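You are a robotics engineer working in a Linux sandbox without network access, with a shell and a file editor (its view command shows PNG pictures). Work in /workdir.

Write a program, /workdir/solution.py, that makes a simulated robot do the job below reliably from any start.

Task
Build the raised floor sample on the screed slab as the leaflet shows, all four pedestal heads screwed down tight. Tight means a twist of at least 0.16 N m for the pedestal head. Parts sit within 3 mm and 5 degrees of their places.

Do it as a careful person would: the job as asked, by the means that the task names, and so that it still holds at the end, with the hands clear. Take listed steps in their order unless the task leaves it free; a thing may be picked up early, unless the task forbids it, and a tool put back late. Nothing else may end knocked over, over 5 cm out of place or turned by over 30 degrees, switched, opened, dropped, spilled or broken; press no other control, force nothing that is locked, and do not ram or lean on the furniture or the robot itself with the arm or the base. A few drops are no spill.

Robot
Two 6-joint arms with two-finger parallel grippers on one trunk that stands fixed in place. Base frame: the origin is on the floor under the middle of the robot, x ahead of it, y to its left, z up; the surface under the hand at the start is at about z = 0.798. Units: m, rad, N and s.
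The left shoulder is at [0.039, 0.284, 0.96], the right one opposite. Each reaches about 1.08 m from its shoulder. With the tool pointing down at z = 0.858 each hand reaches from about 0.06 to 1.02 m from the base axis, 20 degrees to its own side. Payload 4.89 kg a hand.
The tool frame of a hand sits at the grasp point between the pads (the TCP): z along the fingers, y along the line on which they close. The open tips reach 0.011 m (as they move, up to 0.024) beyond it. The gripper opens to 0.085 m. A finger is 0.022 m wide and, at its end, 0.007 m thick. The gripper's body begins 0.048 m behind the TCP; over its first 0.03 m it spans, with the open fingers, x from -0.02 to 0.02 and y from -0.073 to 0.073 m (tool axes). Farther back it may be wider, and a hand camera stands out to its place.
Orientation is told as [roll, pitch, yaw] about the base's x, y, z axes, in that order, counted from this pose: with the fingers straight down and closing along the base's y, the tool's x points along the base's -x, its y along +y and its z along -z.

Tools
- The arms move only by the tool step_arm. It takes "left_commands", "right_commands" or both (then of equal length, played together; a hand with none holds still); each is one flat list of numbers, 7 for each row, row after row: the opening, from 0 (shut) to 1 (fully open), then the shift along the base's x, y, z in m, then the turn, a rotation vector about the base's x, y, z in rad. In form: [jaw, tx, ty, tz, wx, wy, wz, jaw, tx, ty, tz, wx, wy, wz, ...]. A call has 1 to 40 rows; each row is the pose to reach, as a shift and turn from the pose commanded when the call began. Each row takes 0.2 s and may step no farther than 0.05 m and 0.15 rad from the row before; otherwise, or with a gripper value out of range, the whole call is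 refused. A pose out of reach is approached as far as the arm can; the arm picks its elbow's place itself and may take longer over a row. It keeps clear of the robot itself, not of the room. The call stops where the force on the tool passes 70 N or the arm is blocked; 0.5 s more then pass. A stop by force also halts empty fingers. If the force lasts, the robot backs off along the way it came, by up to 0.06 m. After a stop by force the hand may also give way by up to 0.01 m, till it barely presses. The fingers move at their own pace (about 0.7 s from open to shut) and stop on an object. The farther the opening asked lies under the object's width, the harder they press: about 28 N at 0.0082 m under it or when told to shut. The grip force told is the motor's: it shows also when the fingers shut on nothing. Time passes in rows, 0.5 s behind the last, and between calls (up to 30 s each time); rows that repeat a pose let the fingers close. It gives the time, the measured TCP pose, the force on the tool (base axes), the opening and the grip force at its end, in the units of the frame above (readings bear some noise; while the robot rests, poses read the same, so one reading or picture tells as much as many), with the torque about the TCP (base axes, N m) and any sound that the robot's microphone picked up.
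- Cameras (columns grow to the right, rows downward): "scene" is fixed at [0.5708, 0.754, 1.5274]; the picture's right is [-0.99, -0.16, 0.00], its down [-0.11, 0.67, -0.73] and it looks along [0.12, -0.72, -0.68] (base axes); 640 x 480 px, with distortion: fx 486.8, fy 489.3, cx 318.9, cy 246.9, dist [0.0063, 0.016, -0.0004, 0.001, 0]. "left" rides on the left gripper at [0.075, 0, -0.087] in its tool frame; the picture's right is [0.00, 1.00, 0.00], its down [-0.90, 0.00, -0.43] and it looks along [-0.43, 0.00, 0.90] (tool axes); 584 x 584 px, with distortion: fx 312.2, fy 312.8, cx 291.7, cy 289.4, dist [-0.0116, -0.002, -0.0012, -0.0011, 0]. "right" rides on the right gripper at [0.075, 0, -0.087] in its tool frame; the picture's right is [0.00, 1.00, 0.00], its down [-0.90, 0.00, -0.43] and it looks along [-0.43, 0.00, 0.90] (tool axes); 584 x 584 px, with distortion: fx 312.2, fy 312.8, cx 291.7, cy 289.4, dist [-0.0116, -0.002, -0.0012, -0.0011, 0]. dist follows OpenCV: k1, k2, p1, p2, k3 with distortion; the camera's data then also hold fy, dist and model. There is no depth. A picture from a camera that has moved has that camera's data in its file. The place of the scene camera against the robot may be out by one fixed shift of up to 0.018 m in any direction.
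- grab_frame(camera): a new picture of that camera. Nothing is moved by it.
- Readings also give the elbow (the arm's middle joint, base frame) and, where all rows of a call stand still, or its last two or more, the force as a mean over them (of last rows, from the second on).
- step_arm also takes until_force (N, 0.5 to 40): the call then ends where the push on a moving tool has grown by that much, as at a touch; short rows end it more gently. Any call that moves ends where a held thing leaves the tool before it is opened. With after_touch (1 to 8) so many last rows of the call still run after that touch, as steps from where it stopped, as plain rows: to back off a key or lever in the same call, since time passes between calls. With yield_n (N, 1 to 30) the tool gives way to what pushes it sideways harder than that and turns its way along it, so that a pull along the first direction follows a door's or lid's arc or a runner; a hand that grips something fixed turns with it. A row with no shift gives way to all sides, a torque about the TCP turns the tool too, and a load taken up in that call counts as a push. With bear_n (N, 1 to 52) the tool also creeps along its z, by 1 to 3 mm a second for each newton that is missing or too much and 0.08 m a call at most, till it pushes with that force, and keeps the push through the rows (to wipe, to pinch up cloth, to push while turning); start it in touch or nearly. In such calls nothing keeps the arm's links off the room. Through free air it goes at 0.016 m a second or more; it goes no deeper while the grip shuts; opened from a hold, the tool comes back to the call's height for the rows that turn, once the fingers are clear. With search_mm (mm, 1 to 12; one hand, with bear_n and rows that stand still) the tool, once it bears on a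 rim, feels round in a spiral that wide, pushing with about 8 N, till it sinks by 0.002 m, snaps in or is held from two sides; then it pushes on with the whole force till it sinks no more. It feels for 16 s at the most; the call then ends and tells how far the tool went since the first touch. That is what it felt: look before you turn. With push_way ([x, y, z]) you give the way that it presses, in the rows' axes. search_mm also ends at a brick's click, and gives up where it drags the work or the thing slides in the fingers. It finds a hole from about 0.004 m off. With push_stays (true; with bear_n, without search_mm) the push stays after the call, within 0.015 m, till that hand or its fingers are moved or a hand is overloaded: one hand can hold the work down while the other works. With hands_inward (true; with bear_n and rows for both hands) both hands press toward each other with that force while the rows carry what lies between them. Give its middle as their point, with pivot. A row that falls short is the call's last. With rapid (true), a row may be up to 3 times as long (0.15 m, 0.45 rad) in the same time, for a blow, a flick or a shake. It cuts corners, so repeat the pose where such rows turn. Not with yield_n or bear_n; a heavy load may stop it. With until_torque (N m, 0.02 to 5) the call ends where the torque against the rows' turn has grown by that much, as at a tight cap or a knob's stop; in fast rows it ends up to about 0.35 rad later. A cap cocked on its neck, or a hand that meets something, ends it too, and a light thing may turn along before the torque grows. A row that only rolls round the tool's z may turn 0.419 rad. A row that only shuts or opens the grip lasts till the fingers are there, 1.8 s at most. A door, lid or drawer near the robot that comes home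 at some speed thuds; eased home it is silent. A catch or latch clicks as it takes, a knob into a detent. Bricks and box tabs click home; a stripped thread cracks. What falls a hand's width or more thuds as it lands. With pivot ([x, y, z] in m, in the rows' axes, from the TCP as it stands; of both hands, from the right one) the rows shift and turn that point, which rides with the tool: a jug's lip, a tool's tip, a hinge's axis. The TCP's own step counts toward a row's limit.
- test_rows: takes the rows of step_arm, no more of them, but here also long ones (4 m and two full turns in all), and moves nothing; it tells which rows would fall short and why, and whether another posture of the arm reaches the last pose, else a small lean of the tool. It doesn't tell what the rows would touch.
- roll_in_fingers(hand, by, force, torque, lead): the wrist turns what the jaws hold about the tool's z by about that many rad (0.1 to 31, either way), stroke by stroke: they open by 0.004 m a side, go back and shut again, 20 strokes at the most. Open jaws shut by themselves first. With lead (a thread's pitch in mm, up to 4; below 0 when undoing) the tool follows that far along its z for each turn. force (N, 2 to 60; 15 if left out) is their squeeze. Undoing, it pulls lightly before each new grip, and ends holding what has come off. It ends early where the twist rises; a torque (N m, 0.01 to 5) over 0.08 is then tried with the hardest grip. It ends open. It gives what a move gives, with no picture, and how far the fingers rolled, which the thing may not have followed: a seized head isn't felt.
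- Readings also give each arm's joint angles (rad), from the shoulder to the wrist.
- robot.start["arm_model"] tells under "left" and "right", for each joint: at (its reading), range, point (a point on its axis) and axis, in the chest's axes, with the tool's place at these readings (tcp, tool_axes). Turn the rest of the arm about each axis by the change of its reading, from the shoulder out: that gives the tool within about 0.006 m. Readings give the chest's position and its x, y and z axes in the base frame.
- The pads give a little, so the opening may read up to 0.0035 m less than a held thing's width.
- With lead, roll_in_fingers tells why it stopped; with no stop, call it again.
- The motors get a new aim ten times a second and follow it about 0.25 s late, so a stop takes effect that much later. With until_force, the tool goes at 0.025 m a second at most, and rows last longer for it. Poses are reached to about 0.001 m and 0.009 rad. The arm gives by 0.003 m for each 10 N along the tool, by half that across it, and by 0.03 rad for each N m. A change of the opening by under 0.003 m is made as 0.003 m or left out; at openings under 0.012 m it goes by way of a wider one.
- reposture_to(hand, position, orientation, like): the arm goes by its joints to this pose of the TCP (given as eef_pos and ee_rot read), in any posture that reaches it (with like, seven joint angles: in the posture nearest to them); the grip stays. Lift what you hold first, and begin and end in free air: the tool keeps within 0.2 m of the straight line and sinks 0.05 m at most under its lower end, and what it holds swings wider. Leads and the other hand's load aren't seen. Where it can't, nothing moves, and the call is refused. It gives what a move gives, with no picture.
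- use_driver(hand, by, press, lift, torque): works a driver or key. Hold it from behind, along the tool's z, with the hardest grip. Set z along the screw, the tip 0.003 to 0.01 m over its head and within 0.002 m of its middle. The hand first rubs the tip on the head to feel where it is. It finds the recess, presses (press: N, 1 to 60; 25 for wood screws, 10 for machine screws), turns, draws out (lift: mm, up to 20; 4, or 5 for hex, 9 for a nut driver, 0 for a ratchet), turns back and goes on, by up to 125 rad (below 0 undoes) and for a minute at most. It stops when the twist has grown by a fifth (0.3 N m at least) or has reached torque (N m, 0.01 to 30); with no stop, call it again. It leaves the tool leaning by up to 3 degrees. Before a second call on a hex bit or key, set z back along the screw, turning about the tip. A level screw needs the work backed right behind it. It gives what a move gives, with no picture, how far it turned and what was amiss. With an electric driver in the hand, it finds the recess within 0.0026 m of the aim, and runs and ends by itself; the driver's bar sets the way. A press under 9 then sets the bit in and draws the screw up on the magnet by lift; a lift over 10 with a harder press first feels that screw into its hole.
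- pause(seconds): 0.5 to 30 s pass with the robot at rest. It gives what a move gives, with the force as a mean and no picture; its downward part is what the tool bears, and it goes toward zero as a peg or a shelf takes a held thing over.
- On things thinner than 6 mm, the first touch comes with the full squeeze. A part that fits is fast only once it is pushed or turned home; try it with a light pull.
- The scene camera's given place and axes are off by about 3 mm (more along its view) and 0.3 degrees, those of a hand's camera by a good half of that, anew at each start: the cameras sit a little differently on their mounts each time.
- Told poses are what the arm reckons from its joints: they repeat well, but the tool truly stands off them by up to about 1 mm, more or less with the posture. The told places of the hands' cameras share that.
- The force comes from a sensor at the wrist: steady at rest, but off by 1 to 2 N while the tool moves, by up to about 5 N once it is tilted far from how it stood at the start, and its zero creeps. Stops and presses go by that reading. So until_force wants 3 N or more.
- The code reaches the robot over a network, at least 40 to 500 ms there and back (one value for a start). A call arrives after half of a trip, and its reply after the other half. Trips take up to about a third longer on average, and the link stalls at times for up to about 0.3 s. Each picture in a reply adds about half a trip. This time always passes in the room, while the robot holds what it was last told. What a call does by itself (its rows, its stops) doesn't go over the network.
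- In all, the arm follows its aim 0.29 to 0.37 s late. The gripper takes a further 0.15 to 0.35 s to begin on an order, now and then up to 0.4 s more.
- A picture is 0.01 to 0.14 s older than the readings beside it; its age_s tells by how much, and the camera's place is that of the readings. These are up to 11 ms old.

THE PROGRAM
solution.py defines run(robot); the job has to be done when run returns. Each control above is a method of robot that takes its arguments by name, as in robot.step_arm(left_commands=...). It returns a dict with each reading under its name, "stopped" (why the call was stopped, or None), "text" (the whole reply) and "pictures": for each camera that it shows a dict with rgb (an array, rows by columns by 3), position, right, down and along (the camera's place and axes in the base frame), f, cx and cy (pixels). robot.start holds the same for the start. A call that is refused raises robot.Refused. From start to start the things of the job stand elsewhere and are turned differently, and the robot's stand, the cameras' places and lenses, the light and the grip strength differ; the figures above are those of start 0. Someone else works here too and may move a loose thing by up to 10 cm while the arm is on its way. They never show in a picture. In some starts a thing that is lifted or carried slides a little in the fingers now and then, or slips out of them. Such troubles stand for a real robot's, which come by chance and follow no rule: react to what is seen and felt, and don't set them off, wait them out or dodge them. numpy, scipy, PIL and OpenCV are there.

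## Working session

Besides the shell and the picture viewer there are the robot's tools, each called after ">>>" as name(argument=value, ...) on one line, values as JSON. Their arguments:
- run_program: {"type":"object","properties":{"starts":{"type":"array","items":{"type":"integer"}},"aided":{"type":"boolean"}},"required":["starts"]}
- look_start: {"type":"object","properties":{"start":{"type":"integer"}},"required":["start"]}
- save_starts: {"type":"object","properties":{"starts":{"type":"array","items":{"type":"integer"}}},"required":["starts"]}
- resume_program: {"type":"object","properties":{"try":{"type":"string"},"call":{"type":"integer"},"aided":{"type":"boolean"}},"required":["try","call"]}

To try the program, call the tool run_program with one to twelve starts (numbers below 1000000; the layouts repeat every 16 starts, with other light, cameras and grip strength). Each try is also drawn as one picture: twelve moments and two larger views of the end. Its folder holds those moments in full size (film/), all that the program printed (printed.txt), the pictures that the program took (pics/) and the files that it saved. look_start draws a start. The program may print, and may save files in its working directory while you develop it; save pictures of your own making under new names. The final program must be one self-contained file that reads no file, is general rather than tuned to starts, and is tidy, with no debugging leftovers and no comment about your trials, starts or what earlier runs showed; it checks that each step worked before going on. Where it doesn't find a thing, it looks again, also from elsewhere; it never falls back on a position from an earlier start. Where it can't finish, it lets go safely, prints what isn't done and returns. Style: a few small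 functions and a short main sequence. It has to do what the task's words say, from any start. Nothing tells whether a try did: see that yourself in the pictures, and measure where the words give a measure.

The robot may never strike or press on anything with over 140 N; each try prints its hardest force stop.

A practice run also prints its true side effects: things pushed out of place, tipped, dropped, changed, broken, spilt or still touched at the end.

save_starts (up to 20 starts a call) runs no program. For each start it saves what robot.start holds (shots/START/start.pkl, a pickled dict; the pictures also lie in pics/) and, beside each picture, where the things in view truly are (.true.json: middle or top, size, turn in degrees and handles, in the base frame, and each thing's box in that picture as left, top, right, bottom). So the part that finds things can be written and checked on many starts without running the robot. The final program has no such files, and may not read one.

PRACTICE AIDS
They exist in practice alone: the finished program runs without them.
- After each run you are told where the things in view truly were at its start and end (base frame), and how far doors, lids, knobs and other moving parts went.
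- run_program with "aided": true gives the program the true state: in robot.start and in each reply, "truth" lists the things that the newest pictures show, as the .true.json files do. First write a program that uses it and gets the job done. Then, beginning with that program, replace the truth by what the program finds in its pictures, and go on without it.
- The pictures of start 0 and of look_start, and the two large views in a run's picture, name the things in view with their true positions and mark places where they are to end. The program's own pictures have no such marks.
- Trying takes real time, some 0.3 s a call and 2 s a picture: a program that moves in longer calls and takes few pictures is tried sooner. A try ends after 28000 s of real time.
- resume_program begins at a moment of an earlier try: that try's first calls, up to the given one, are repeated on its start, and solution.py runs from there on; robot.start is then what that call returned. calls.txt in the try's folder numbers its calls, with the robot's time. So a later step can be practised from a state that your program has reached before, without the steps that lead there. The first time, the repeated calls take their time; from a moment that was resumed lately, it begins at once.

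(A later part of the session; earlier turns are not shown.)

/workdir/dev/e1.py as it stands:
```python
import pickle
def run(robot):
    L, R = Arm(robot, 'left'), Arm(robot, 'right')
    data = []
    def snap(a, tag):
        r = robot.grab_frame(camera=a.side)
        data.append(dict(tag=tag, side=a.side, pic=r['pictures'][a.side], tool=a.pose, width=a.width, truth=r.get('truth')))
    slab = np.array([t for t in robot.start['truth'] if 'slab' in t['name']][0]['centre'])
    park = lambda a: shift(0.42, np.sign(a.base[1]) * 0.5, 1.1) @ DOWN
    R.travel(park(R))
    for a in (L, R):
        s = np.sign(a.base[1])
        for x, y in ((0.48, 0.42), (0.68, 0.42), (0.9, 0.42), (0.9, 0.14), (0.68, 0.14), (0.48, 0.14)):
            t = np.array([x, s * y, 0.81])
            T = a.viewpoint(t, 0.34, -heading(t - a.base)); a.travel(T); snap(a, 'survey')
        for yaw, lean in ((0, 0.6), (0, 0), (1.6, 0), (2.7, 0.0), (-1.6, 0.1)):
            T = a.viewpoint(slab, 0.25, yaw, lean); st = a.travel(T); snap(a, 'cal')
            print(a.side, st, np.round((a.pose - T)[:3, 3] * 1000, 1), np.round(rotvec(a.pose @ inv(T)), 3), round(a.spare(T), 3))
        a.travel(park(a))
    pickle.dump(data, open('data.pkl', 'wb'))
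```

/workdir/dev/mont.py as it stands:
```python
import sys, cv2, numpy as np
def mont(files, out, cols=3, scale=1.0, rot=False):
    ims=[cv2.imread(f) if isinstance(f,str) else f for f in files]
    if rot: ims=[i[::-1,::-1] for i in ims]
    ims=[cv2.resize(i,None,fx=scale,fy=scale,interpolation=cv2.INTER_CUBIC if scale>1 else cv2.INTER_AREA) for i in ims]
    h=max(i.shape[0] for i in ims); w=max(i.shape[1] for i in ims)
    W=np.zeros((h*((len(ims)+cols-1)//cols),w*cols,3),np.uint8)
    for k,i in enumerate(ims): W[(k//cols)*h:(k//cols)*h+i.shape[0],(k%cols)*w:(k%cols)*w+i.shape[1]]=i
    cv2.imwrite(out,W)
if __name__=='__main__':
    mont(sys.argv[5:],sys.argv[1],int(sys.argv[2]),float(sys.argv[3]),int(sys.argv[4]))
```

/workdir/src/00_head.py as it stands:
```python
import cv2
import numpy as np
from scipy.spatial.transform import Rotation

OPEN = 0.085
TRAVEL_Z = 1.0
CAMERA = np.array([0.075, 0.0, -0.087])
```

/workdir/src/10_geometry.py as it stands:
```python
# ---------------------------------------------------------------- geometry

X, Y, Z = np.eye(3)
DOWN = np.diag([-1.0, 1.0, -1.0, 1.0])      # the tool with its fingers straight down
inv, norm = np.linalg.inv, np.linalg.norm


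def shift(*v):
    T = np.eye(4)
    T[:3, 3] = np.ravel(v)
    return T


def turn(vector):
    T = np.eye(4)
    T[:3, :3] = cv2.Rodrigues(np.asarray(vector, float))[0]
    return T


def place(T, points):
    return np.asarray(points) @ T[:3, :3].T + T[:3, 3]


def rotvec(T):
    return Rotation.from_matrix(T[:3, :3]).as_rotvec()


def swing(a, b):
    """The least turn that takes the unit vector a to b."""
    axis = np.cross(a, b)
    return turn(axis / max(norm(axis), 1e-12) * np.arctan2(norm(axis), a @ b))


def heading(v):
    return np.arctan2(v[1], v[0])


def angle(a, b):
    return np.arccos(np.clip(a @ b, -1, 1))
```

>>> run_program(starts=[16,7,11,4], aided=true)

```text
start 16: the program ran to its end; ended at 92 s after 49 calls; force stops 0; side effects: none; picture: runs/006_start16/film.png
truly, at the start (base frame, m): rubber pad middle [0.812, -0.313, 0.813], turned 10.0 degrees; rubber pad middle [0.741, -0.29, 0.813], turned -57.0 degrees; rubber pad middle [0.966, -0.219, 0.813], turned -73.0 degrees; rubber pad middle [0.924, -0.118, 0.813], turned 140.0 degrees; pegged batten middle [0.698, -0.109, 0.826], turned 86.0 degrees; pegged batten middle [0.752, -0.162, 0.826], turned -90.0 degrees; drilled floorboard middle [0.588, 0.306, 0.812], turned 102.0 degrees; drilled floorboard middle [0.749, 0.296, 0.814], turned -109.0 degrees; drilled floorboard middle [0.931, 0.069, 0.814], turned -85.0 degrees; drilled floorboard middle [0.844, 0.302, 0.814], turned -90.0 degrees; drilled floorboard middle [0.913, 0.302, 0.814], turned -91.0 degrees; pedestal head middle [0.618, -0.259, 0.829], turned 41.0 degrees; pedestal head middle [0.752, -0.222, 0.829], turned 168.0 degrees; pedestal head middle [0.824, -0.235, 0.829], turned 28.0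 degrees; pedestal head middle [0.901, -0.307, 0.829], turned -20.0 degrees; screed slab middle [0.752, 0.05, 0.832], turned -90.0 degrees
truly, at the end (base frame, m): rubber pad middle [0.812, -0.313, 0.813], turned 10.0 degrees; rubber pad middle [0.741, -0.29, 0.813], turned -57.0 degrees; rubber pad middle [0.966, -0.219, 0.813], turned -73.0 degrees; rubber pad middle [0.924, -0.118, 0.813], turned 140.0 degrees; pegged batten middle [0.698, -0.109, 0.826], turned 86.0 degrees; pegged batten middle [0.752, -0.162, 0.826], turned -90.0 degrees; drilled floorboard middle [0.588, 0.306, 0.812], turned 102.0 degrees; drilled floorboard middle [0.749, 0.296, 0.814], turned -109.0 degrees; drilled floorboard middle [0.931, 0.069, 0.814], turned -85.0 degrees; drilled floorboard middle [0.844, 0.302, 0.814], turned -90.0 degrees; drilled floorboard middle [0.913, 0.302, 0.814], turned -91.0 degrees; pedestal head middle [0.618, -0.259, 0.829], turned 41.0 degrees; pedestal head middle [0.752, -0.222, 0.829], turned 168.0 degrees; pedestal head middle [0.824, -0.235, 0.829], turned 28.0 degrees; pedestal head middle [0.901, -0.307, 0.829], turned -20.0 degrees
left False [ 0.  -0.1 -0.3] [ 0.004 -0.002  0.003] 0.294
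left False [ 0.5 -0.7  0.5] [-0.002  0.001 -0.003] 0.049
left False [-0.7  0.9 -0.4] [-0.001  0.004  0.003] 0.087
left False [ 0.3 -0.4  0.4] [ 0.006 -0.     0.002] 0.12
left False [-0.3  0.1 -0.4] [ 0.003 -0.003 -0.002] 0.129
right False [-0.1  0.7  0.1] [0.002 0.003 0.   ] 0.244
right False [ 0.2 -0.1  0.4] [-0.005 -0.002  0.005] 0.02
right False [ 0.5 -0.6 -0.2] [-0.003  0.001 -0.003] 0.038
right False [-0.3 -0.3  0.4] [-0.002 -0.     0.   ] 0.072
right False [-0.7  0.9 -0.2] [-0.004  0.005  0.001] 0.08

start 7: the program ran to its end; ended at 89 s after 49 calls; force stops 0; side effects: none; picture: runs/006_start7/film.png
truly, at the start (base frame, m): rubber pad middle [0.787, -0.207, 0.813], turned 112.0 degrees; rubber pad middle [0.685, -0.449, 0.804], turned 84.0 degrees; rubber pad middle [0.876, -0.201, 0.813], turned 83.0 degrees; rubber pad middle [1.022, -0.33, 0.813], turned -39.0 degrees; pegged batten middle [0.806, -0.322, 0.826], turned -78.0 degrees; pegged batten middle [0.802, -0.262, 0.826], turned -90.0 degrees; drilled floorboard middle [0.649, 0.238, 0.814], turned 105.0 degrees; drilled floorboard middle [0.756, 0.202, 0.814], turned -90.0 degrees; drilled floorboard middle [0.825, 0.202, 0.814], turned -90.0 degrees; drilled floorboard middle [0.894, 0.202, 0.814], turned -90.0 degrees; drilled floorboard middle [0.996, 0.122, 0.814], turned 90.0 degrees; pedestal head middle [0.653, -0.327, 0.829], turned -38.0 degrees; pedestal head middle [0.795, -0.416, 0.829], turned -107.0 degrees; pedestal head middle [0.938, -0.529, 0.824], turned 134.0 degrees; pedestal head middle [0.957, -0.292, 0.829], turned -174.0 degrees; screed slab middle [0.802, -0.05, 0.832], turned -90.0 degrees
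truly, at the end (base frame, m): rubber pad middle [0.787, -0.207, 0.813], turned 112.0 degrees; rubber pad middle [0.685, -0.449, 0.804], turned 84.0 degrees; rubber pad middle [0.876, -0.201, 0.813], turned 83.0 degrees; rubber pad middle [1.022, -0.33, 0.813], turned -39.0 degrees; pegged batten middle [0.806, -0.322, 0.826], turned -78.0 degrees; pegged batten middle [0.802, -0.262, 0.826], turned -90.0 degrees; drilled floorboard middle [0.649, 0.238, 0.814], turned 105.0 degrees; drilled floorboard middle [0.756, 0.202, 0.814], turned -90.0 degrees; drilled floorboard middle [0.825, 0.202, 0.814], turned -90.0 degrees; drilled floorboard middle [0.894, 0.202, 0.814], turned -90.0 degrees; drilled floorboard middle [0.996, 0.122, 0.814], turned 90.0 degrees; pedestal head middle [0.653, -0.327, 0.829], turned -38.0 degrees; pedestal head middle [0.795, -0.416, 0.829], turned -107.0 degrees; pedestal head middle [0.938, -0.529, 0.824], turned 134.0 degrees; pedestal head middle [0.957, -0.292, 0.829], turned -174.0 degrees
left False [-0.5  0.1 -0.2] [-0.     0.004  0.001] 0.203
left False [ 0.3 -0.2 -0. ] [-0.004 -0.003 -0.003] 0.021
left False [-0.1  0.1  0.4] [ 0.002  0.005 -0.004] 0.019
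left False [-0.   0.5  0.3] [-0.002 -0.004 -0.   ] 0.032
left False [ 0.3  0.1 -0.8] [-0.001  0.003  0.003] 0.04
right False [-0.2  0.8  0.2] [0.002 0.004 0.001] 0.251
right False [ 0.2 -0.9 -0.3] [-0.001 -0.002  0.005] 0.027
right False [-0.1  0.3 -0.2] [ 0.003 -0.001 -0.003] 0.044
right False [0.4 0.1 0.1] [ 0.002 -0.002  0.004] 0.078
right False [-0.2  0.1  0.4] [ 0.001 -0.001 -0.003] 0.086

start 11: the program ran to its end; ended at 84 s after 49 calls; force stops 0; side effects: none; picture: runs/006_start11/film.png
truly, at the start (base frame, m): rubber pad middle [0.792, -0.284, 0.813], turned 77.0 degrees; rubber pad middle [0.929, -0.322, 0.813], turned -109.0 degrees; rubber pad middle [0.922, -0.017, 0.813], turned -14.0 degrees; rubber pad middle [0.861, -0.3, 0.813], turned -116.0 degrees; pegged batten middle [0.752, -0.106, 0.826], turned -90.0 degrees; pegged batten middle [0.801, -0.165, 0.826], turned 84.0 degrees; drilled floorboard middle [0.607, 0.193, 0.814], turned -94.0 degrees; drilled floorboard middle [0.706, 0.302, 0.814], turned -90.0 degrees; drilled floorboard middle [0.775, 0.302, 0.814], turned -90.0 degrees; drilled floorboard middle [0.844, 0.302, 0.814], turned -90.0 degrees; drilled floorboard middle [0.949, 0.208, 0.814], turned -84.0 degrees; pedestal head middle [0.599, 0.049, 0.829], turned -104.0 degrees; pedestal head middle [0.959, -0.255, 0.829], turned -138.0 degrees; pedestal head middle [0.596, -0.166, 0.82], turned -168.0 degrees; pedestal head middle [0.953, -0.093, 0.829], turned -146.0 degrees; screed slab middle [0.752, 0.05, 0.832], turned -90.0 degrees
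truly, at the end (base frame, m): rubber pad middle [0.792, -0.284, 0.813], turned 77.0 degrees; rubber pad middle [0.929, -0.322, 0.813], turned -109.0 degrees; rubber pad middle [0.922, -0.017, 0.813], turned -14.0 degrees; rubber pad middle [0.861, -0.3, 0.813], turned -116.0 degrees; pegged batten middle [0.752, -0.106, 0.826], turned -90.0 degrees; pegged batten middle [0.801, -0.165, 0.826], turned 84.0 degrees; drilled floorboard middle [0.607, 0.193, 0.814], turned -94.0 degrees; drilled floorboard middle [0.706, 0.302, 0.814], turned -90.0 degrees; drilled floorboard middle [0.775, 0.302, 0.814], turned -90.0 degrees; drilled floorboard middle [0.844, 0.302, 0.814], turned -90.0 degrees; drilled floorboard middle [0.949, 0.208, 0.814], turned -84.0 degrees; pedestal head middle [0.599, 0.049, 0.829], turned -104.0 degrees; pedestal head middle [0.959, -0.255, 0.829], turned -138.0 degrees; pedestal head middle [0.596, -0.166, 0.82], turned -168.0 degrees; pedestal head middle [0.953, -0.093, 0.829], turned -146.0 degrees
left False [ 0.2 -0.   0.3] [-0.001  0.002 -0.   ] 0.294
left False [-0.2 -0.5 -0.3] [ 0.002 -0.002 -0.003] 0.049
left False [ 0.4 -0.   0. ] [ 0.001 -0.003 -0.001] 0.086
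left False [-0.4 -0.3  0.5] [ 0.002 -0.004 -0.001] 0.12
left False [ 0.1  0.4 -0.1] [ 0.    -0.006  0.003] 0.128
right False [-0.7 -0.1 -0.4] [-0.006 -0.    -0.003] 0.243
right False [ 0.4 -0.1  0.2] [0.008 0.001 0.002] 0.019
right False [ 0.2 -0.3  0.1] [ 0.004 -0.002  0.002] 0.037
right False [-0.3  0.2 -0.1] [ 0.    -0.002 -0.002] 0.071
right False [0.3 0.2 0.3] [0.    0.    0.003] 0.079

start 4: the program ran to its end; ended at 94 s after 49 calls; force stops 0; side effects: none; picture: runs/006_start4/film.png
truly, at the start (base frame, m): rubber pad middle [0.744, -0.351, 0.804], turned -86.0 degrees; rubber pad middle [0.848, -0.298, 0.813], turned 36.0 degrees; rubber pad middle [0.535, -0.348, 0.809], turned -25.0 degrees; rubber pad middle [0.78, -0.274, 0.813], turned -8.0 degrees; pegged batten middle [0.841, 0.021, 0.826], turned 171.0 degrees; pegged batten middle [0.652, -0.162, 0.826], turned -90.0 degrees; drilled floorboard middle [0.488, 0.0, 0.812], turned -77.0 degrees; drilled floorboard middle [0.606, 0.302, 0.814], turned -90.0 degrees; drilled floorboard middle [0.675, 0.302, 0.814], turned -90.0 degrees; drilled floorboard middle [0.744, 0.302, 0.814], turned -90.0 degrees; drilled floorboard middle [0.853, 0.391, 0.814], turned -123.0 degrees; pedestal head middle [0.501, -0.196, 0.829], turned 3.0 degrees; pedestal head middle [0.807, -0.184, 0.829], turned -58.0 degrees; pedestal head middle [0.702, -0.226, 0.834], turned -90.0 degrees; pedestal head middle [0.643, -0.317, 0.829], turned 140.0 degrees; screed slab middle [0.652, 0.05, 0.832], turned -90.0 degrees
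truly, at the end (base frame, m): rubber pad middle [0.744, -0.351, 0.804], turned -86.0 degrees; rubber pad middle [0.848, -0.298, 0.813], turned 36.0 degrees; rubber pad middle [0.535, -0.348, 0.809], turned -25.0 degrees; rubber pad middle [0.78, -0.274, 0.813], turned -8.0 degrees; pegged batten middle [0.841, 0.021, 0.826], turned 171.0 degrees; pegged batten middle [0.652, -0.162, 0.826], turned -90.0 degrees; drilled floorboard middle [0.488, 0.0, 0.812], turned -77.0 degrees; drilled floorboard middle [0.606, 0.302, 0.814], turned -90.0 degrees; drilled floorboard middle [0.675, 0.302, 0.814], turned -90.0 degrees; drilled floorboard middle [0.744, 0.302, 0.814], turned -90.0 degrees; drilled floorboard middle [0.853, 0.391, 0.814], turned -123.0 degrees; pedestal head middle [0.501, -0.196, 0.829], turned 3.0 degrees; pedestal head middle [0.807, -0.184, 0.829], turned -58.0 degrees; pedestal head middle [0.702, -0.226, 0.834], turned -90.0 degrees; pedestal head middle [0.643, -0.317, 0.829], turned 140.0 degrees
left False [-0.6 -0.2 -0. ] [-0.002  0.     0.002] 0.377
left False [ 0.6  0.2 -0.2] [0.002 0.001 0.003] 0.13
left False [-0.1 -0.1  0.4] [ 0.     0.    -0.004] 0.167
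left False [ 0.2  0.3 -0.1] [ 0.001 -0.002 -0.001] 0.2
left False [0.3 0.2 0.3] [-0.001 -0.003  0.004] 0.209
right False [-0.3  1.1 -0.3] [-0.001 -0.001  0.004] 0.322
right False [-0.1 -0.4  0.1] [ 0.002 -0.002 -0.002] 0.076
right False [-0.3 -0.7  0.1] [ 0.003 -0.     0.001] 0.113
right False [0.7 0.7 0.2] [-0.006 -0.004 -0.001] 0.146
right False [-0.1 -0.7 -0.3] [-0.001  0.004 -0.003] 0.155
```

```bash
cd /workdir; ls runs; cat runs/*start7/printed.txt; du -sh runs; df -h .
```

```text
002_start0
003_start15
004_start15
005_start15
006_start11
006_start16
006_start4
006_start7
left False [-0.5  0.1 -0.2] [-0.     0.004  0.001] 0.203
left False [ 0.3 -0.2 -0. ] [-0.004 -0.003 -0.003] 0.021
left False [-0.1  0.1  0.4] [ 0.002  0.005 -0.004] 0.019
left False [-0.   0.5  0.3] [-0.002 -0.004 -0.   ] 0.032
left False [ 0.3  0.1 -0.8] [-0.001  0.003  0.003] 0.04
right False [-0.2  0.8  0.2] [0.002 0.004 0.001] 0.251
right False [ 0.2 -0.9 -0.3] [-0.001 -0.002  0.005] 0.027
right False [-0.1  0.3 -0.2] [ 0.003 -0.001 -0.003] 0.044
right False [0.4 0.1 0.1] [ 0.002 -0.002  0.004] 0.078
right False [-0.2  0.1  0.4] [ 0.001 -0.001 -0.003] 0.086
262M	runs
Filesystem      Size  Used Avail Use% Mounted on
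/dev/vda        252G  1.7G   80G   3% /
```

```bash
cd /workdir; sed -i '/print(a.side/d' dev/e1.py; sed -i "s/slab = np.array.*/slab = np.array(([t for t in robot.start['truth'] if 'slab' in t['name']] + [dict(centre=[.7,.05,.83])])[0]['centre'])/" dev/e1.py; cat src/00_head.py src/10_geometry.py src/30_arm.py dev/e1.py > solution.py
```

```text
(no output)
```

>>> run_program(starts=[17,18,19,21,22,24,25,26,28,29,30,31], aided=true)

```text
start 17: the program ran to its end; ended at 87 s after 49 calls; force stops 0; side effects: none; picture: runs/007_start17/film.png
truly, at the start (base frame, m): rubber pad middle [0.59, -0.258, 0.809], turned 111.0 degrees; rubber pad middle [0.765, -0.337, 0.811], turned 147.0 degrees; rubber pad middle [0.591, -0.163, 0.81], turned 32.0 degrees; rubber pad middle [0.843, -0.285, 0.813], turned -45.0 degrees; pegged batten middle [0.752, -0.106, 0.826], turned -90.0 degrees; pegged batten middle [0.752, -0.162, 0.826], turned -90.0 degrees; drilled floorboard middle [0.637, 0.302, 0.814], turned -90.0 degrees; drilled floorboard middle [0.706, 0.302, 0.814], turned -90.0 degrees; drilled floorboard middle [0.775, 0.302, 0.814], turned -90.0 degrees; drilled floorboard middle [0.844, 0.302, 0.814], turned -90.0 degrees; drilled floorboard middle [0.936, 0.369, 0.814], turned 101.0 degrees; pedestal head middle [0.704, -0.235, 0.829], turned 25.0 degrees; pedestal head middle [0.94, -0.194, 0.829], turned 129.0 degrees; pedestal head middle [0.962, -0.269, 0.829], turned -40.0 degrees; pedestal head middle [0.958, 0.051, 0.829], turned -102.0 degrees; screed slab middle [0.752, 0.05, 0.832], turned -90.0 degrees
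truly, at the end (base frame, m): rubber pad middle [0.59, -0.258, 0.809], turned 111.0 degrees; rubber pad middle [0.765, -0.337, 0.811], turned 147.0 degrees; rubber pad middle [0.591, -0.163, 0.81], turned 32.0 degrees; rubber pad middle [0.843, -0.285, 0.813], turned -45.0 degrees; pegged batten middle [0.752, -0.106, 0.826], turned -90.0 degrees; pegged batten middle [0.752, -0.162, 0.826], turned -90.0 degrees; drilled floorboard middle [0.637, 0.302, 0.814], turned -90.0 degrees; drilled floorboard middle [0.706, 0.302, 0.814], turned -90.0 degrees; drilled floorboard middle [0.775, 0.302, 0.814], turned -90.0 degrees; drilled floorboard middle [0.844, 0.302, 0.814], turned -90.0 degrees; drilled floorboard middle [0.936, 0.369, 0.814], turned 101.0 degrees; pedestal head middle [0.704, -0.235, 0.829], turned 25.0 degrees; pedestal head middle [0.94, -0.194, 0.829], turned 129.0 degrees; pedestal head middle [0.962, -0.269, 0.829], turned -40.0 degrees; pedestal head middle [0.958, 0.051, 0.829], turned -102.0 degrees

start 18: the program ran to its end; ended at 83 s after 49 calls; force stops 0; side effects: none; picture: runs/007_start18/film.png
truly, at the start (base frame, m): rubber pad middle [0.633, -0.433, 0.812], turned -46.0 degrees; rubber pad middle [0.708, -0.415, 0.813], turned -73.0 degrees; rubber pad middle [0.942, -0.443, 0.809], turned -128.0 degrees; rubber pad middle [0.917, -0.199, 0.813], turned -94.0 degrees; pegged batten middle [0.752, -0.206, 0.826], turned -90.0 degrees; pegged batten middle [0.68, -0.257, 0.826], turned -94.0 degrees; drilled floorboard middle [0.623, 0.216, 0.814], turned 89.0 degrees; drilled floorboard middle [0.706, 0.202, 0.814], turned -90.0 degrees; drilled floorboard middle [0.775, 0.202, 0.814], turned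 -90.0 degrees; drilled floorboard middle [0.844, 0.202, 0.814], turned -90.0 degrees; drilled floorboard middle [0.913, 0.202, 0.814], turned -91.0 degrees; pedestal head middle [0.777, -0.401, 0.829], turned 93.0 degrees; pedestal head middle [0.619, -0.317, 0.829], turned -62.0 degrees; pedestal head middle [0.946, -0.367, 0.829], turned -53.0 degrees; pedestal head middle [0.863, -0.357, 0.829], turned -97.0 degrees; screed slab middle [0.752, -0.05, 0.832], turned -90.0 degrees
truly, at the end (base frame, m): rubber pad middle [0.633, -0.433, 0.812], turned -46.0 degrees; rubber pad middle [0.708, -0.415, 0.813], turned -73.0 degrees; rubber pad middle [0.942, -0.443, 0.809], turned -128.0 degrees; rubber pad middle [0.917, -0.199, 0.813], turned -94.0 degrees; pegged batten middle [0.752, -0.206, 0.826], turned -90.0 degrees; pegged batten middle [0.68, -0.257, 0.826], turned -94.0 degrees; drilled floorboard middle [0.623, 0.216, 0.814], turned 89.0 degrees; drilled floorboard middle [0.706, 0.202, 0.814], turned -90.0 degrees; drilled floorboard middle [0.775, 0.202, 0.814], turned -90.0 degrees; drilled floorboard middle [0.844, 0.202, 0.814], turned -90.0 degrees; drilled floorboard middle [0.913, 0.202, 0.814], turned -91.0 degrees; pedestal head middle [0.777, -0.401, 0.829], turned 93.0 degrees; pedestal head middle [0.619, -0.317, 0.829], turned -62.0 degrees; pedestal head middle [0.946, -0.367, 0.829], turned -53.0 degrees; pedestal head middle [0.863, -0.357, 0.829], turned -97.0 degrees

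start 19: the program ran to its end; ended at 91 s after 49 calls; force stops 0; side effects: none; picture: runs/007_start19/film.png
truly, at the start (base frame, m): rubber pad middle [0.495, -0.044, 0.811], turned -41.0 degrees; rubber pad middle [0.576, -0.209, 0.813], turned -63.0 degrees; rubber pad middle [0.64, -0.12, 0.813], turned -176.0 degrees; rubber pad middle [0.841, 0.081, 0.813], turned 70.0 degrees; pegged batten middle [0.652, -0.006, 0.826], turned -90.0 degrees; pegged batten middle [0.652, -0.062, 0.826], turned -90.0 degrees; drilled floorboard middle [0.537, 0.402, 0.814], turned -90.0 degrees; drilled floorboard middle [0.606, 0.402, 0.814], turned -90.0 degrees; drilled floorboard middle [0.675, 0.402, 0.814], turned -90.0 degrees; drilled floorboard middle [0.744, 0.402, 0.814], turned -90.0 degrees; drilled floorboard middle [0.813, 0.402, 0.814], turned -91.0 degrees; pedestal head middle [0.858, -0.18, 0.829], turned 150.0 degrees; pedestal head middle [0.42, -0.192, 0.82], turned -164.0 degrees; pedestal head middle [0.702, -0.126, 0.834], turned -90.0 degrees; pedestal head middle [0.841, -0.091, 0.829], turned 173.0 degrees; screed slab middle [0.652, 0.15, 0.832], turned -90.0 degrees
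truly, at the end (base frame, m): rubber pad middle [0.495, -0.044, 0.811], turned -41.0 degrees; rubber pad middle [0.576, -0.209, 0.813], turned -63.0 degrees; rubber pad middle [0.64, -0.12, 0.813], turned -176.0 degrees; rubber pad middle [0.841, 0.081, 0.813], turned 70.0 degrees; pegged batten middle [0.652, -0.006, 0.826], turned -90.0 degrees; pegged batten middle [0.652, -0.062, 0.826], turned -90.0 degrees; drilled floorboard middle [0.537, 0.402, 0.814], turned -90.0 degrees; drilled floorboard middle [0.606, 0.402, 0.814], turned -90.0 degrees; drilled floorboard middle [0.675, 0.402, 0.814], turned -90.0 degrees; drilled floorboard middle [0.744, 0.402, 0.814], turned -90.0 degrees; drilled floorboard middle [0.813, 0.402, 0.814], turned -91.0 degrees; pedestal head middle [0.858, -0.18, 0.829], turned 150.0 degrees; pedestal head middle [0.42, -0.192, 0.82], turned -164.0 degrees; pedestal head middle [0.702, -0.126, 0.834], turned -90.0 degrees; pedestal head middle [0.841, -0.091, 0.829], turned 173.0 degrees

start 21: the program ran to its end; ended at 90 s after 49 calls; force stops 0; side effects: none; picture: runs/007_start21/film.png
truly, at the start (base frame, m): rubber pad middle [0.502, -0.349, 0.804], turned 176.0 degrees; rubber pad middle [0.719, -0.244, 0.813], turned 78.0 degrees; rubber pad middle [0.66, -0.323, 0.813], turned 6.0 degrees; rubber pad middle [0.774, 0.0, 0.813], turned -76.0 degrees; pegged batten middle [0.602, -0.106, 0.826], turned -90.0 degrees; pegged batten middle [0.602, -0.162, 0.826], turned -90.0 degrees; drilled floorboard middle [0.487, 0.302, 0.814], turned -90.0 degrees; drilled floorboard middle [0.557, 0.385, 0.814], turned -91.0 degrees; drilled floorboard middle [0.629, 0.353, 0.814], turned 83.0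 degrees; drilled floorboard middle [0.694, 0.302, 0.814], turned -90.0 degrees; drilled floorboard middle [0.796, 0.364, 0.814], turned -100.0 degrees; pedestal head middle [0.452, 0.02, 0.829], turned -13.0 degrees; pedestal head middle [0.826, -0.238, 0.829], turned 68.0 degrees; pedestal head middle [0.764, -0.125, 0.829], turned -79.0 degrees; pedestal head middle [0.747, -0.343, 0.82], turned -70.0 degrees; screed slab middle [0.602, 0.05, 0.832], turned -90.0 degrees
truly, at the end (base frame, m): rubber pad middle [0.502, -0.349, 0.804], turned 176.0 degrees; rubber pad middle [0.719, -0.244, 0.813], turned 78.0 degrees; rubber pad middle [0.66, -0.323, 0.813], turned 6.0 degrees; rubber pad middle [0.774, 0.0, 0.813], turned -76.0 degrees; pegged batten middle [0.602, -0.106, 0.826], turned -90.0 degrees; pegged batten middle [0.602, -0.162, 0.826], turned -90.0 degrees; drilled floorboard middle [0.487, 0.302, 0.814], turned -90.0 degrees; drilled floorboard middle [0.557, 0.385, 0.814], turned -91.0 degrees; drilled floorboard middle [0.629, 0.353, 0.814], turned 83.0 degrees; drilled floorboard middle [0.694, 0.302, 0.814], turned -90.0 degrees; drilled floorboard middle [0.796, 0.364, 0.814], turned -100.0 degrees; pedestal head middle [0.452, 0.02, 0.829], turned -13.0 degrees; pedestal head middle [0.826, -0.238, 0.829], turned 68.0 degrees; pedestal head middle [0.764, -0.125, 0.829], turned -79.0 degrees; pedestal head middle [0.747, -0.343, 0.82], turned -70.0 degrees

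start 22: the program ran to its end; ended at 95 s after 49 calls; force stops 0; side effects: none; picture: runs/007_start22/film.png
truly, at the start (base frame, m): rubber pad middle [0.9, -0.386, 0.811], turned 178.0 degrees; rubber pad middle [0.872, -0.33, 0.813], turned 95.0 degrees; rubber pad middle [0.95, -0.128, 0.813], turned 61.0 degrees; rubber pad middle [0.926, -0.043, 0.813], turned -107.0 degrees; pegged batten middle [0.628, -0.336, 0.826], turned 92.0 degrees; pegged batten middle [0.752, -0.212, 0.826], turned -90.0 degrees; drilled floorboard middle [0.617, 0.281, 0.814], turned 72.0 degrees; drilled floorboard middle [0.706, 0.252, 0.814], turned -90.0 degrees; drilled floorboard middle [0.775, 0.252, 0.814], turned -90.0 degrees; drilled floorboard middle [0.844, 0.252, 0.814], turned -90.0 degrees; drilled floorboard middle [0.917, 0.119, 0.814], turned 85.0 degrees; pedestal head middle [0.973, -0.368, 0.829], turned -153.0 degrees; pedestal head middle [0.525, -0.14, 0.816], turned 96.0 degrees; pedestal head middle [0.49, -0.177, 0.82], turned -35.0 degrees; pedestal head middle [0.917, -0.271, 0.829], turned 47.0 degrees; screed slab middle [0.752, 0.0, 0.832], turned -90.0 degrees
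truly, at the end (base frame, m): rubber pad middle [0.9, -0.386, 0.811], turned 178.0 degrees; rubber pad middle [0.872, -0.33, 0.813], turned 95.0 degrees; rubber pad middle [0.95, -0.128, 0.813], turned 61.0 degrees; rubber pad middle [0.926, -0.043, 0.813], turned -107.0 degrees; pegged batten middle [0.628, -0.336, 0.826], turned 92.0 degrees; pegged batten middle [0.752, -0.212, 0.826], turned -90.0 degrees; drilled floorboard middle [0.617, 0.281, 0.814], turned 72.0 degrees; drilled floorboard middle [0.706, 0.252, 0.814], turned -90.0 degrees; drilled floorboard middle [0.775, 0.252, 0.814], turned -90.0 degrees; drilled floorboard middle [0.844, 0.252, 0.814], turned -90.0 degrees; drilled floorboard middle [0.917, 0.119, 0.814], turned 85.0 degrees; pedestal head middle [0.973, -0.368, 0.829], turned -153.0 degrees; pedestal head middle [0.525, -0.14, 0.816], turned 96.0 degrees; pedestal head middle [0.49, -0.177, 0.82], turned -35.0 degrees; pedestal head middle [0.917, -0.271, 0.829], turned 47.0 degrees

start 24: the program ran to its end; ended at 96 s after 49 calls; force stops 0; side effects: none; picture: runs/007_start24/film.png
truly, at the start (base frame, m): rubber pad middle [0.497, -0.227, 0.813], turned 106.0 degrees; rubber pad middle [0.735, -0.194, 0.813], turned -10.0 degrees; rubber pad middle [0.818, -0.158, 0.813], turned -123.0 degrees; rubber pad middle [0.805, -0.036, 0.813], turned -5.0 degrees; pegged batten middle [0.602, -0.006, 0.826], turned -90.0 degrees; pegged batten middle [0.624, -0.061, 0.826], turned 89.0 degrees; drilled floorboard middle [0.469, 0.464, 0.814], turned 102.0 degrees; drilled floorboard middle [0.556, 0.402, 0.814], turned -90.0 degrees; drilled floorboard middle [0.614, 0.444, 0.814], turned 93.0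 degrees; drilled floorboard middle [0.697, 0.454, 0.814], turned 95.0 degrees; drilled floorboard middle [0.782, 0.488, 0.814], turned 83.0 degrees; pedestal head middle [0.759, 0.059, 0.829], turned -124.0 degrees; pedestal head middle [0.577, -0.126, 0.834], turned -90.0 degrees; pedestal head middle [0.803, -0.327, 0.82], turned 86.0 degrees; pedestal head middle [0.75, 0.151, 0.829], turned -4.0 degrees; screed slab middle [0.602, 0.15, 0.832], turned -90.0 degrees
truly, at the end (base frame, m): rubber pad middle [0.497, -0.227, 0.813], turned 106.0 degrees; rubber pad middle [0.735, -0.194, 0.813], turned -10.0 degrees; rubber pad middle [0.818, -0.158, 0.813], turned -123.0 degrees; rubber pad middle [0.805, -0.036, 0.813], turned -5.0 degrees; pegged batten middle [0.602, -0.006, 0.826], turned -90.0 degrees; pegged batten middle [0.624, -0.061, 0.826], turned 89.0 degrees; drilled floorboard middle [0.469, 0.464, 0.814], turned 102.0 degrees; drilled floorboard middle [0.556, 0.402, 0.814], turned -90.0 degrees; drilled floorboard middle [0.614, 0.444, 0.814], turned 93.0 degrees; drilled floorboard middle [0.697, 0.454, 0.814], turned 95.0 degrees; drilled floorboard middle [0.782, 0.488, 0.814], turned 83.0 degrees; pedestal head middle [0.759, 0.059, 0.829], turned -124.0 degrees; pedestal head middle [0.577, -0.126, 0.834], turned -90.0 degrees; pedestal head middle [0.803, -0.327, 0.82], turned 86.0 degrees; pedestal head middle [0.75, 0.151, 0.829], turned -4.0 degrees

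start 25: the program ran to its end; ended at 90 s after 49 calls; force stops 0; side effects: none; picture: runs/007_start25/film.png
truly, at the start (base frame, m): rubber pad middle [0.603, -0.279, 0.813], turned 108.0 degrees; rubber pad middle [0.679, -0.299, 0.804], turned 46.0 degrees; rubber pad middle [0.636, -0.206, 0.813], turned -138.0 degrees; rubber pad middle [0.921, -0.218, 0.813], turned -130.0 degrees; pegged batten middle [0.702, -0.056, 0.826], turned -90.0 degrees; pegged batten middle [0.702, -0.112, 0.826], turned -90.0 degrees; drilled floorboard middle [0.539, 0.172, 0.812], turned 83.0 degrees; drilled floorboard middle [0.656, 0.352, 0.814], turned -90.0 degrees; drilled floorboard middle [0.725, 0.352, 0.814], turned -90.0 degrees; drilled floorboard middle [0.794, 0.352, 0.814], turned -90.0 degrees; drilled floorboard middle [0.863, 0.352, 0.814], turned -91.0 degrees; pedestal head middle [0.739, -0.183, 0.829], turned -110.0 degrees; pedestal head middle [0.837, -0.175, 0.829], turned 43.0 degrees; pedestal head middle [0.901, -0.097, 0.829], turned 21.0 degrees; pedestal head middle [0.872, 0.052, 0.829], turned -51.0 degrees; screed slab middle [0.702, 0.1, 0.832], turned -90.0 degrees
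truly, at the end (base frame, m): rubber pad middle [0.603, -0.279, 0.813], turned 108.0 degrees; rubber pad middle [0.679, -0.299, 0.804], turned 46.0 degrees; rubber pad middle [0.636, -0.206, 0.813], turned -138.0 degrees; rubber pad middle [0.921, -0.218, 0.813], turned -130.0 degrees; pegged batten middle [0.702, -0.056, 0.826], turned -90.0 degrees; pegged batten middle [0.702, -0.112, 0.826], turned -90.0 degrees; drilled floorboard middle [0.539, 0.172, 0.812], turned 83.0 degrees; drilled floorboard middle [0.656, 0.352, 0.814], turned -90.0 degrees; drilled floorboard middle [0.725, 0.352, 0.814], turned -90.0 degrees; drilled floorboard middle [0.794, 0.352, 0.814], turned -90.0 degrees; drilled floorboard middle [0.863, 0.352, 0.814], turned -91.0 degrees; pedestal head middle [0.739, -0.183, 0.829], turned -110.0 degrees; pedestal head middle [0.837, -0.175, 0.829], turned 43.0 degrees; pedestal head middle [0.901, -0.097, 0.829], turned 21.0 degrees; pedestal head middle [0.872, 0.052, 0.829], turned -51.0 degrees

start 26: the program ran to its end; ended at 91 s after 49 calls; force stops 0; side effects: none; picture: runs/007_start26/film.png
truly, at the start (base frame, m): rubber pad middle [0.596, -0.36, 0.813], turned 178.0 degrees; rubber pad middle [0.847, -0.224, 0.813], turned 84.0 degrees; rubber pad middle [0.78, -0.291, 0.813], turned -2.0 degrees; rubber pad middle [0.883, -0.388, 0.811], turned 157.0 degrees; pegged batten middle [0.695, -0.193, 0.826], turned -119.0 degrees; pegged batten middle [0.907, 0.0, 0.826], turned 179.0 degrees; drilled floorboard middle [0.542, 0.244, 0.811], turned 89.0 degrees; drilled floorboard middle [0.616, 0.261, 0.814], turned -98.0 degrees; drilled floorboard middle [0.736, 0.236, 0.814], turned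 90.0 degrees; drilled floorboard middle [0.794, 0.252, 0.814], turned -90.0 degrees; drilled floorboard middle [0.863, 0.252, 0.814], turned -91.0 degrees; pedestal head middle [0.552, -0.121, 0.829], turned 73.0 degrees; pedestal head middle [0.423, -0.211, 0.816], turned -15.0 degrees; pedestal head middle [0.915, -0.274, 0.829], turned 108.0 degrees; pedestal head middle [0.861, -0.156, 0.829], turned -78.0 degrees; screed slab middle [0.702, 0.0, 0.832], turned -90.0 degrees
truly, at the end (base frame, m): rubber pad middle [0.596, -0.36, 0.813], turned 178.0 degrees; rubber pad middle [0.847, -0.224, 0.813], turned 84.0 degrees; rubber pad middle [0.78, -0.291, 0.813], turned -2.0 degrees; rubber pad middle [0.883, -0.388, 0.811], turned 157.0 degrees; pegged batten middle [0.695, -0.193, 0.826], turned -119.0 degrees; pegged batten middle [0.907, 0.0, 0.826], turned 179.0 degrees; drilled floorboard middle [0.542, 0.244, 0.811], turned 89.0 degrees; drilled floorboard middle [0.616, 0.261, 0.814], turned -98.0 degrees; drilled floorboard middle [0.736, 0.236, 0.814], turned 90.0 degrees; drilled floorboard middle [0.794, 0.252, 0.814], turned -90.0 degrees; drilled floorboard middle [0.863, 0.252, 0.814], turned -91.0 degrees; pedestal head middle [0.552, -0.121, 0.829], turned 73.0 degrees; pedestal head middle [0.423, -0.211, 0.816], turned -15.0 degrees; pedestal head middle [0.915, -0.274, 0.829], turned 108.0 degrees; pedestal head middle [0.861, -0.156, 0.829], turned -78.0 degrees

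start 28: the program ran to its end; ended at 84 s after 49 calls; force stops 0; side effects: none; picture: runs/007_start28/film.png
truly, at the start (base frame, m): rubber pad middle [0.517, -0.243, 0.813], turned 0.0 degrees; rubber pad middle [0.835, -0.065, 0.813], turned 165.0 degrees; rubber pad middle [0.871, -0.289, 0.81], turned -114.0 degrees; rubber pad middle [0.774, -0.199, 0.813], turned 144.0 degrees; pegged batten middle [0.652, -0.056, 0.826], turned -90.0 degrees; pegged batten middle [0.652, -0.112, 0.826], turned -90.0 degrees; drilled floorboard middle [0.503, 0.396, 0.814], turned -112.0 degrees; drilled floorboard middle [0.606, 0.352, 0.814], turned -90.0 degrees; drilled floorboard middle [0.675, 0.352, 0.814], turned -90.0 degrees; drilled floorboard middle [0.744, 0.352, 0.814], turned -90.0 degrees; drilled floorboard middle [0.813, 0.352, 0.814], turned -91.0 degrees; pedestal head middle [0.515, -0.18, 0.829], turned 77.0 degrees; pedestal head middle [0.815, 0.064, 0.829], turned 96.0 degrees; pedestal head middle [0.702, -0.176, 0.834], turned -90.0 degrees; pedestal head middle [0.844, -0.142, 0.829], turned -70.0 degrees; screed slab middle [0.652, 0.1, 0.832], turned -90.0 degrees
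truly, at the end (base frame, m): rubber pad middle [0.517, -0.243, 0.813], turned 0.0 degrees; rubber pad middle [0.835, -0.065, 0.813], turned 165.0 degrees; rubber pad middle [0.871, -0.289, 0.81], turned -114.0 degrees; rubber pad middle [0.774, -0.199, 0.813], turned 144.0 degrees; pegged batten middle [0.652, -0.056, 0.826], turned -90.0 degrees; pegged batten middle [0.652, -0.112, 0.826], turned -90.0 degrees; drilled floorboard middle [0.503, 0.396, 0.814], turned -112.0 degrees; drilled floorboard middle [0.606, 0.352, 0.814], turned -90.0 degrees; drilled floorboard middle [0.675, 0.352, 0.814], turned -90.0 degrees; drilled floorboard middle [0.744, 0.352, 0.814], turned -90.0 degrees; drilled floorboard middle [0.813, 0.352, 0.814], turned -91.0 degrees; pedestal head middle [0.515, -0.18, 0.829], turned 77.0 degrees; pedestal head middle [0.815, 0.064, 0.829], turned 96.0 degrees; pedestal head middle [0.702, -0.176, 0.834], turned -90.0 degrees; pedestal head middle [0.844, -0.142, 0.829], turned -70.0 degrees

start 29: the program ran to its end; ended at 93 s after 49 calls; force stops 0; side effects: none; picture: runs/007_start29/film.png
truly, at the start (base frame, m): rubber pad middle [0.65, -0.328, 0.812], turned -20.0 degrees; rubber pad middle [0.831, -0.309, 0.813], turned -23.0 degrees; rubber pad middle [0.637, -0.117, 0.809], turned 135.0 degrees; rubber pad middle [0.778, -0.228, 0.813], turned -116.0 degrees; pegged batten middle [0.802, -0.106, 0.826], turned -90.0 degrees; pegged batten middle [0.802, -0.162, 0.826], turned -90.0 degrees; drilled floorboard middle [0.662, 0.327, 0.814], turned -72.0 degrees; drilled floorboard middle [0.756, 0.302, 0.814], turned -90.0 degrees; drilled floorboard middle [0.825, 0.302, 0.814], turned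 -90.0 degrees; drilled floorboard middle [0.894, 0.302, 0.814], turned -90.0 degrees; drilled floorboard middle [0.963, 0.302, 0.814], turned -91.0 degrees; pedestal head middle [0.663, -0.218, 0.829], turned -27.0 degrees; pedestal head middle [0.981, -0.131, 0.829], turned 15.0 degrees; pedestal head middle [0.948, -0.35, 0.82], turned -175.0 degrees; pedestal head middle [0.932, -0.263, 0.829], turned 100.0 degrees; screed slab middle [0.802, 0.05, 0.832], turned -90.0 degrees
truly, at the end (base frame, m): rubber pad middle [0.65, -0.328, 0.812], turned -20.0 degrees; rubber pad middle [0.831, -0.309, 0.813], turned -23.0 degrees; rubber pad middle [0.637, -0.117, 0.809], turned 135.0 degrees; rubber pad middle [0.778, -0.228, 0.813], turned -116.0 degrees; pegged batten middle [0.802, -0.106, 0.826], turned -90.0 degrees; pegged batten middle [0.802, -0.162, 0.826], turned -90.0 degrees; drilled floorboard middle [0.662, 0.327, 0.814], turned -72.0 degrees; drilled floorboard middle [0.756, 0.302, 0.814], turned -90.0 degrees; drilled floorboard middle [0.825, 0.302, 0.814], turned -90.0 degrees; drilled floorboard middle [0.894, 0.302, 0.814], turned -90.0 degrees; drilled floorboard middle [0.963, 0.302, 0.814], turned -91.0 degrees; pedestal head middle [0.663, -0.218, 0.829], turned -27.0 degrees; pedestal head middle [0.981, -0.131, 0.829], turned 15.0 degrees; pedestal head middle [0.948, -0.35, 0.82], turned -175.0 degrees; pedestal head middle [0.932, -0.263, 0.829], turned 100.0 degrees

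start 30: the program ran to its end; ended at 98 s after 49 calls; force stops 0; side effects: none; picture: runs/007_start30/film.png
truly, at the start (base frame, m): rubber pad middle [0.542, -0.186, 0.81], turned -33.0 degrees; rubber pad middle [0.737, -0.374, 0.813], turned 94.0 degrees; rubber pad middle [0.849, -0.386, 0.811], turned -19.0 degrees; rubber pad middle [0.864, -0.157, 0.813], turned -107.0 degrees; pegged batten middle [0.702, -0.156, 0.826], turned -90.0 degrees; pegged batten middle [0.702, -0.212, 0.826], turned -90.0 degrees; drilled floorboard middle [0.548, 0.26, 0.814], turned -73.0 degrees; drilled floorboard middle [0.656, 0.252, 0.814], turned -90.0 degrees; drilled floorboard middle [0.725, 0.252, 0.814], turned -90.0 degrees; drilled floorboard middle [0.794, 0.252, 0.814], turned -90.0 degrees; drilled floorboard middle [0.863, 0.252, 0.814], turned -91.0 degrees; pedestal head middle [0.486, -0.044, 0.823], turned 173.0 degrees; pedestal head middle [0.744, -0.295, 0.829], turned 47.0 degrees; pedestal head middle [0.599, -0.354, 0.829], turned -144.0 degrees; pedestal head middle [0.855, -0.093, 0.829], turned 87.0 degrees; screed slab middle [0.702, 0.0, 0.832], turned -90.0 degrees
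truly, at the end (base frame, m): rubber pad middle [0.542, -0.186, 0.81], turned -33.0 degrees; rubber pad middle [0.737, -0.374, 0.813], turned 94.0 degrees; rubber pad middle [0.849, -0.386, 0.811], turned -19.0 degrees; rubber pad middle [0.864, -0.157, 0.813], turned -107.0 degrees; pegged batten middle [0.702, -0.156, 0.826], turned -90.0 degrees; pegged batten middle [0.702, -0.212, 0.826], turned -90.0 degrees; drilled floorboard middle [0.548, 0.26, 0.814], turned -73.0 degrees; drilled floorboard middle [0.656, 0.252, 0.814], turned -90.0 degrees; drilled floorboard middle [0.725, 0.252, 0.814], turned -90.0 degrees; drilled floorboard middle [0.794, 0.252, 0.814], turned -90.0 degrees; drilled floorboard middle [0.863, 0.252, 0.814], turned -91.0 degrees; pedestal head middle [0.486, -0.044, 0.823], turned 173.0 degrees; pedestal head middle [0.744, -0.295, 0.829], turned 47.0 degrees; pedestal head middle [0.599, -0.354, 0.829], turned -144.0 degrees; pedestal head middle [0.855, -0.093, 0.829], turned 87.0 degrees

start 31: the program ran to its end; ended at 94 s after 49 calls; force stops 0; side effects: none; picture: runs/007_start31/film.png
truly, at the start (base frame, m): rubber pad middle [0.801, -0.288, 0.813], turned -11.0 degrees; rubber pad middle [0.871, -0.269, 0.813], turned -119.0 degrees; rubber pad middle [0.738, -0.318, 0.813], turned -121.0 degrees; rubber pad middle [0.879, -0.06, 0.813], turned 76.0 degrees; pegged batten middle [0.652, -0.105, 0.826], turned 94.0 degrees; pegged batten middle [0.702, -0.162, 0.826], turned -90.0 degrees; drilled floorboard middle [0.587, 0.302, 0.814], turned -90.0 degrees; drilled floorboard middle [0.656, 0.302, 0.814], turned -90.0 degrees; drilled floorboard middle [0.725, 0.302, 0.814], turned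 -90.0 degrees; drilled floorboard middle [0.794, 0.302, 0.814], turned -90.0 degrees; drilled floorboard middle [0.863, 0.302, 0.814], turned -91.0 degrees; pedestal head middle [0.881, -0.366, 0.815], turned -93.0 degrees; pedestal head middle [0.677, -0.226, 0.834], turned -90.0 degrees; pedestal head middle [0.752, -0.226, 0.834], turned -90.0 degrees; pedestal head middle [0.863, -0.152, 0.829], turned -142.0 degrees; screed slab middle [0.702, 0.05, 0.832], turned -90.0 degrees
truly, at the end (base frame, m): rubber pad middle [0.801, -0.288, 0.813], turned -11.0 degrees; rubber pad middle [0.871, -0.269, 0.813], turned -119.0 degrees; rubber pad middle [0.738, -0.318, 0.813], turned -121.0 degrees; rubber pad middle [0.879, -0.06, 0.813], turned 76.0 degrees; pegged batten middle [0.652, -0.105, 0.826], turned 94.0 degrees; pegged batten middle [0.702, -0.162, 0.826], turned -90.0 degrees; drilled floorboard middle [0.587, 0.302, 0.814], turned -90.0 degrees; drilled floorboard middle [0.656, 0.302, 0.814], turned -90.0 degrees; drilled floorboard middle [0.725, 0.302, 0.814], turned -90.0 degrees; drilled floorboard middle [0.794, 0.302, 0.814], turned -90.0 degrees; drilled floorboard middle [0.863, 0.302, 0.814], turned -91.0 degrees; pedestal head middle [0.881, -0.366, 0.815], turned -93.0 degrees; pedestal head middle [0.677, -0.226, 0.834], turned -90.0 degrees; pedestal head middle [0.752, -0.226, 0.834], turned -90.0 degrees; pedestal head middle [0.863, -0.152, 0.829], turned -142.0 degrees
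```

```bash
cd /workdir; python3 - <<'E'
import pickle,sys,numpy as np
sys.path.insert(0,'dev')
from mont import mont
d=pickle.load(open('runs/006_start11/data.pkl','rb'))
s=[x['pic']['rgb'][...,::-1] for x in d if x['tag']=='survey']
mont([s[i] for i in (2,3,9,8,1,4,10,7,0,5,11,6)],'my/a.png',4,0.75,True)
E
```

```text
(no output)
```

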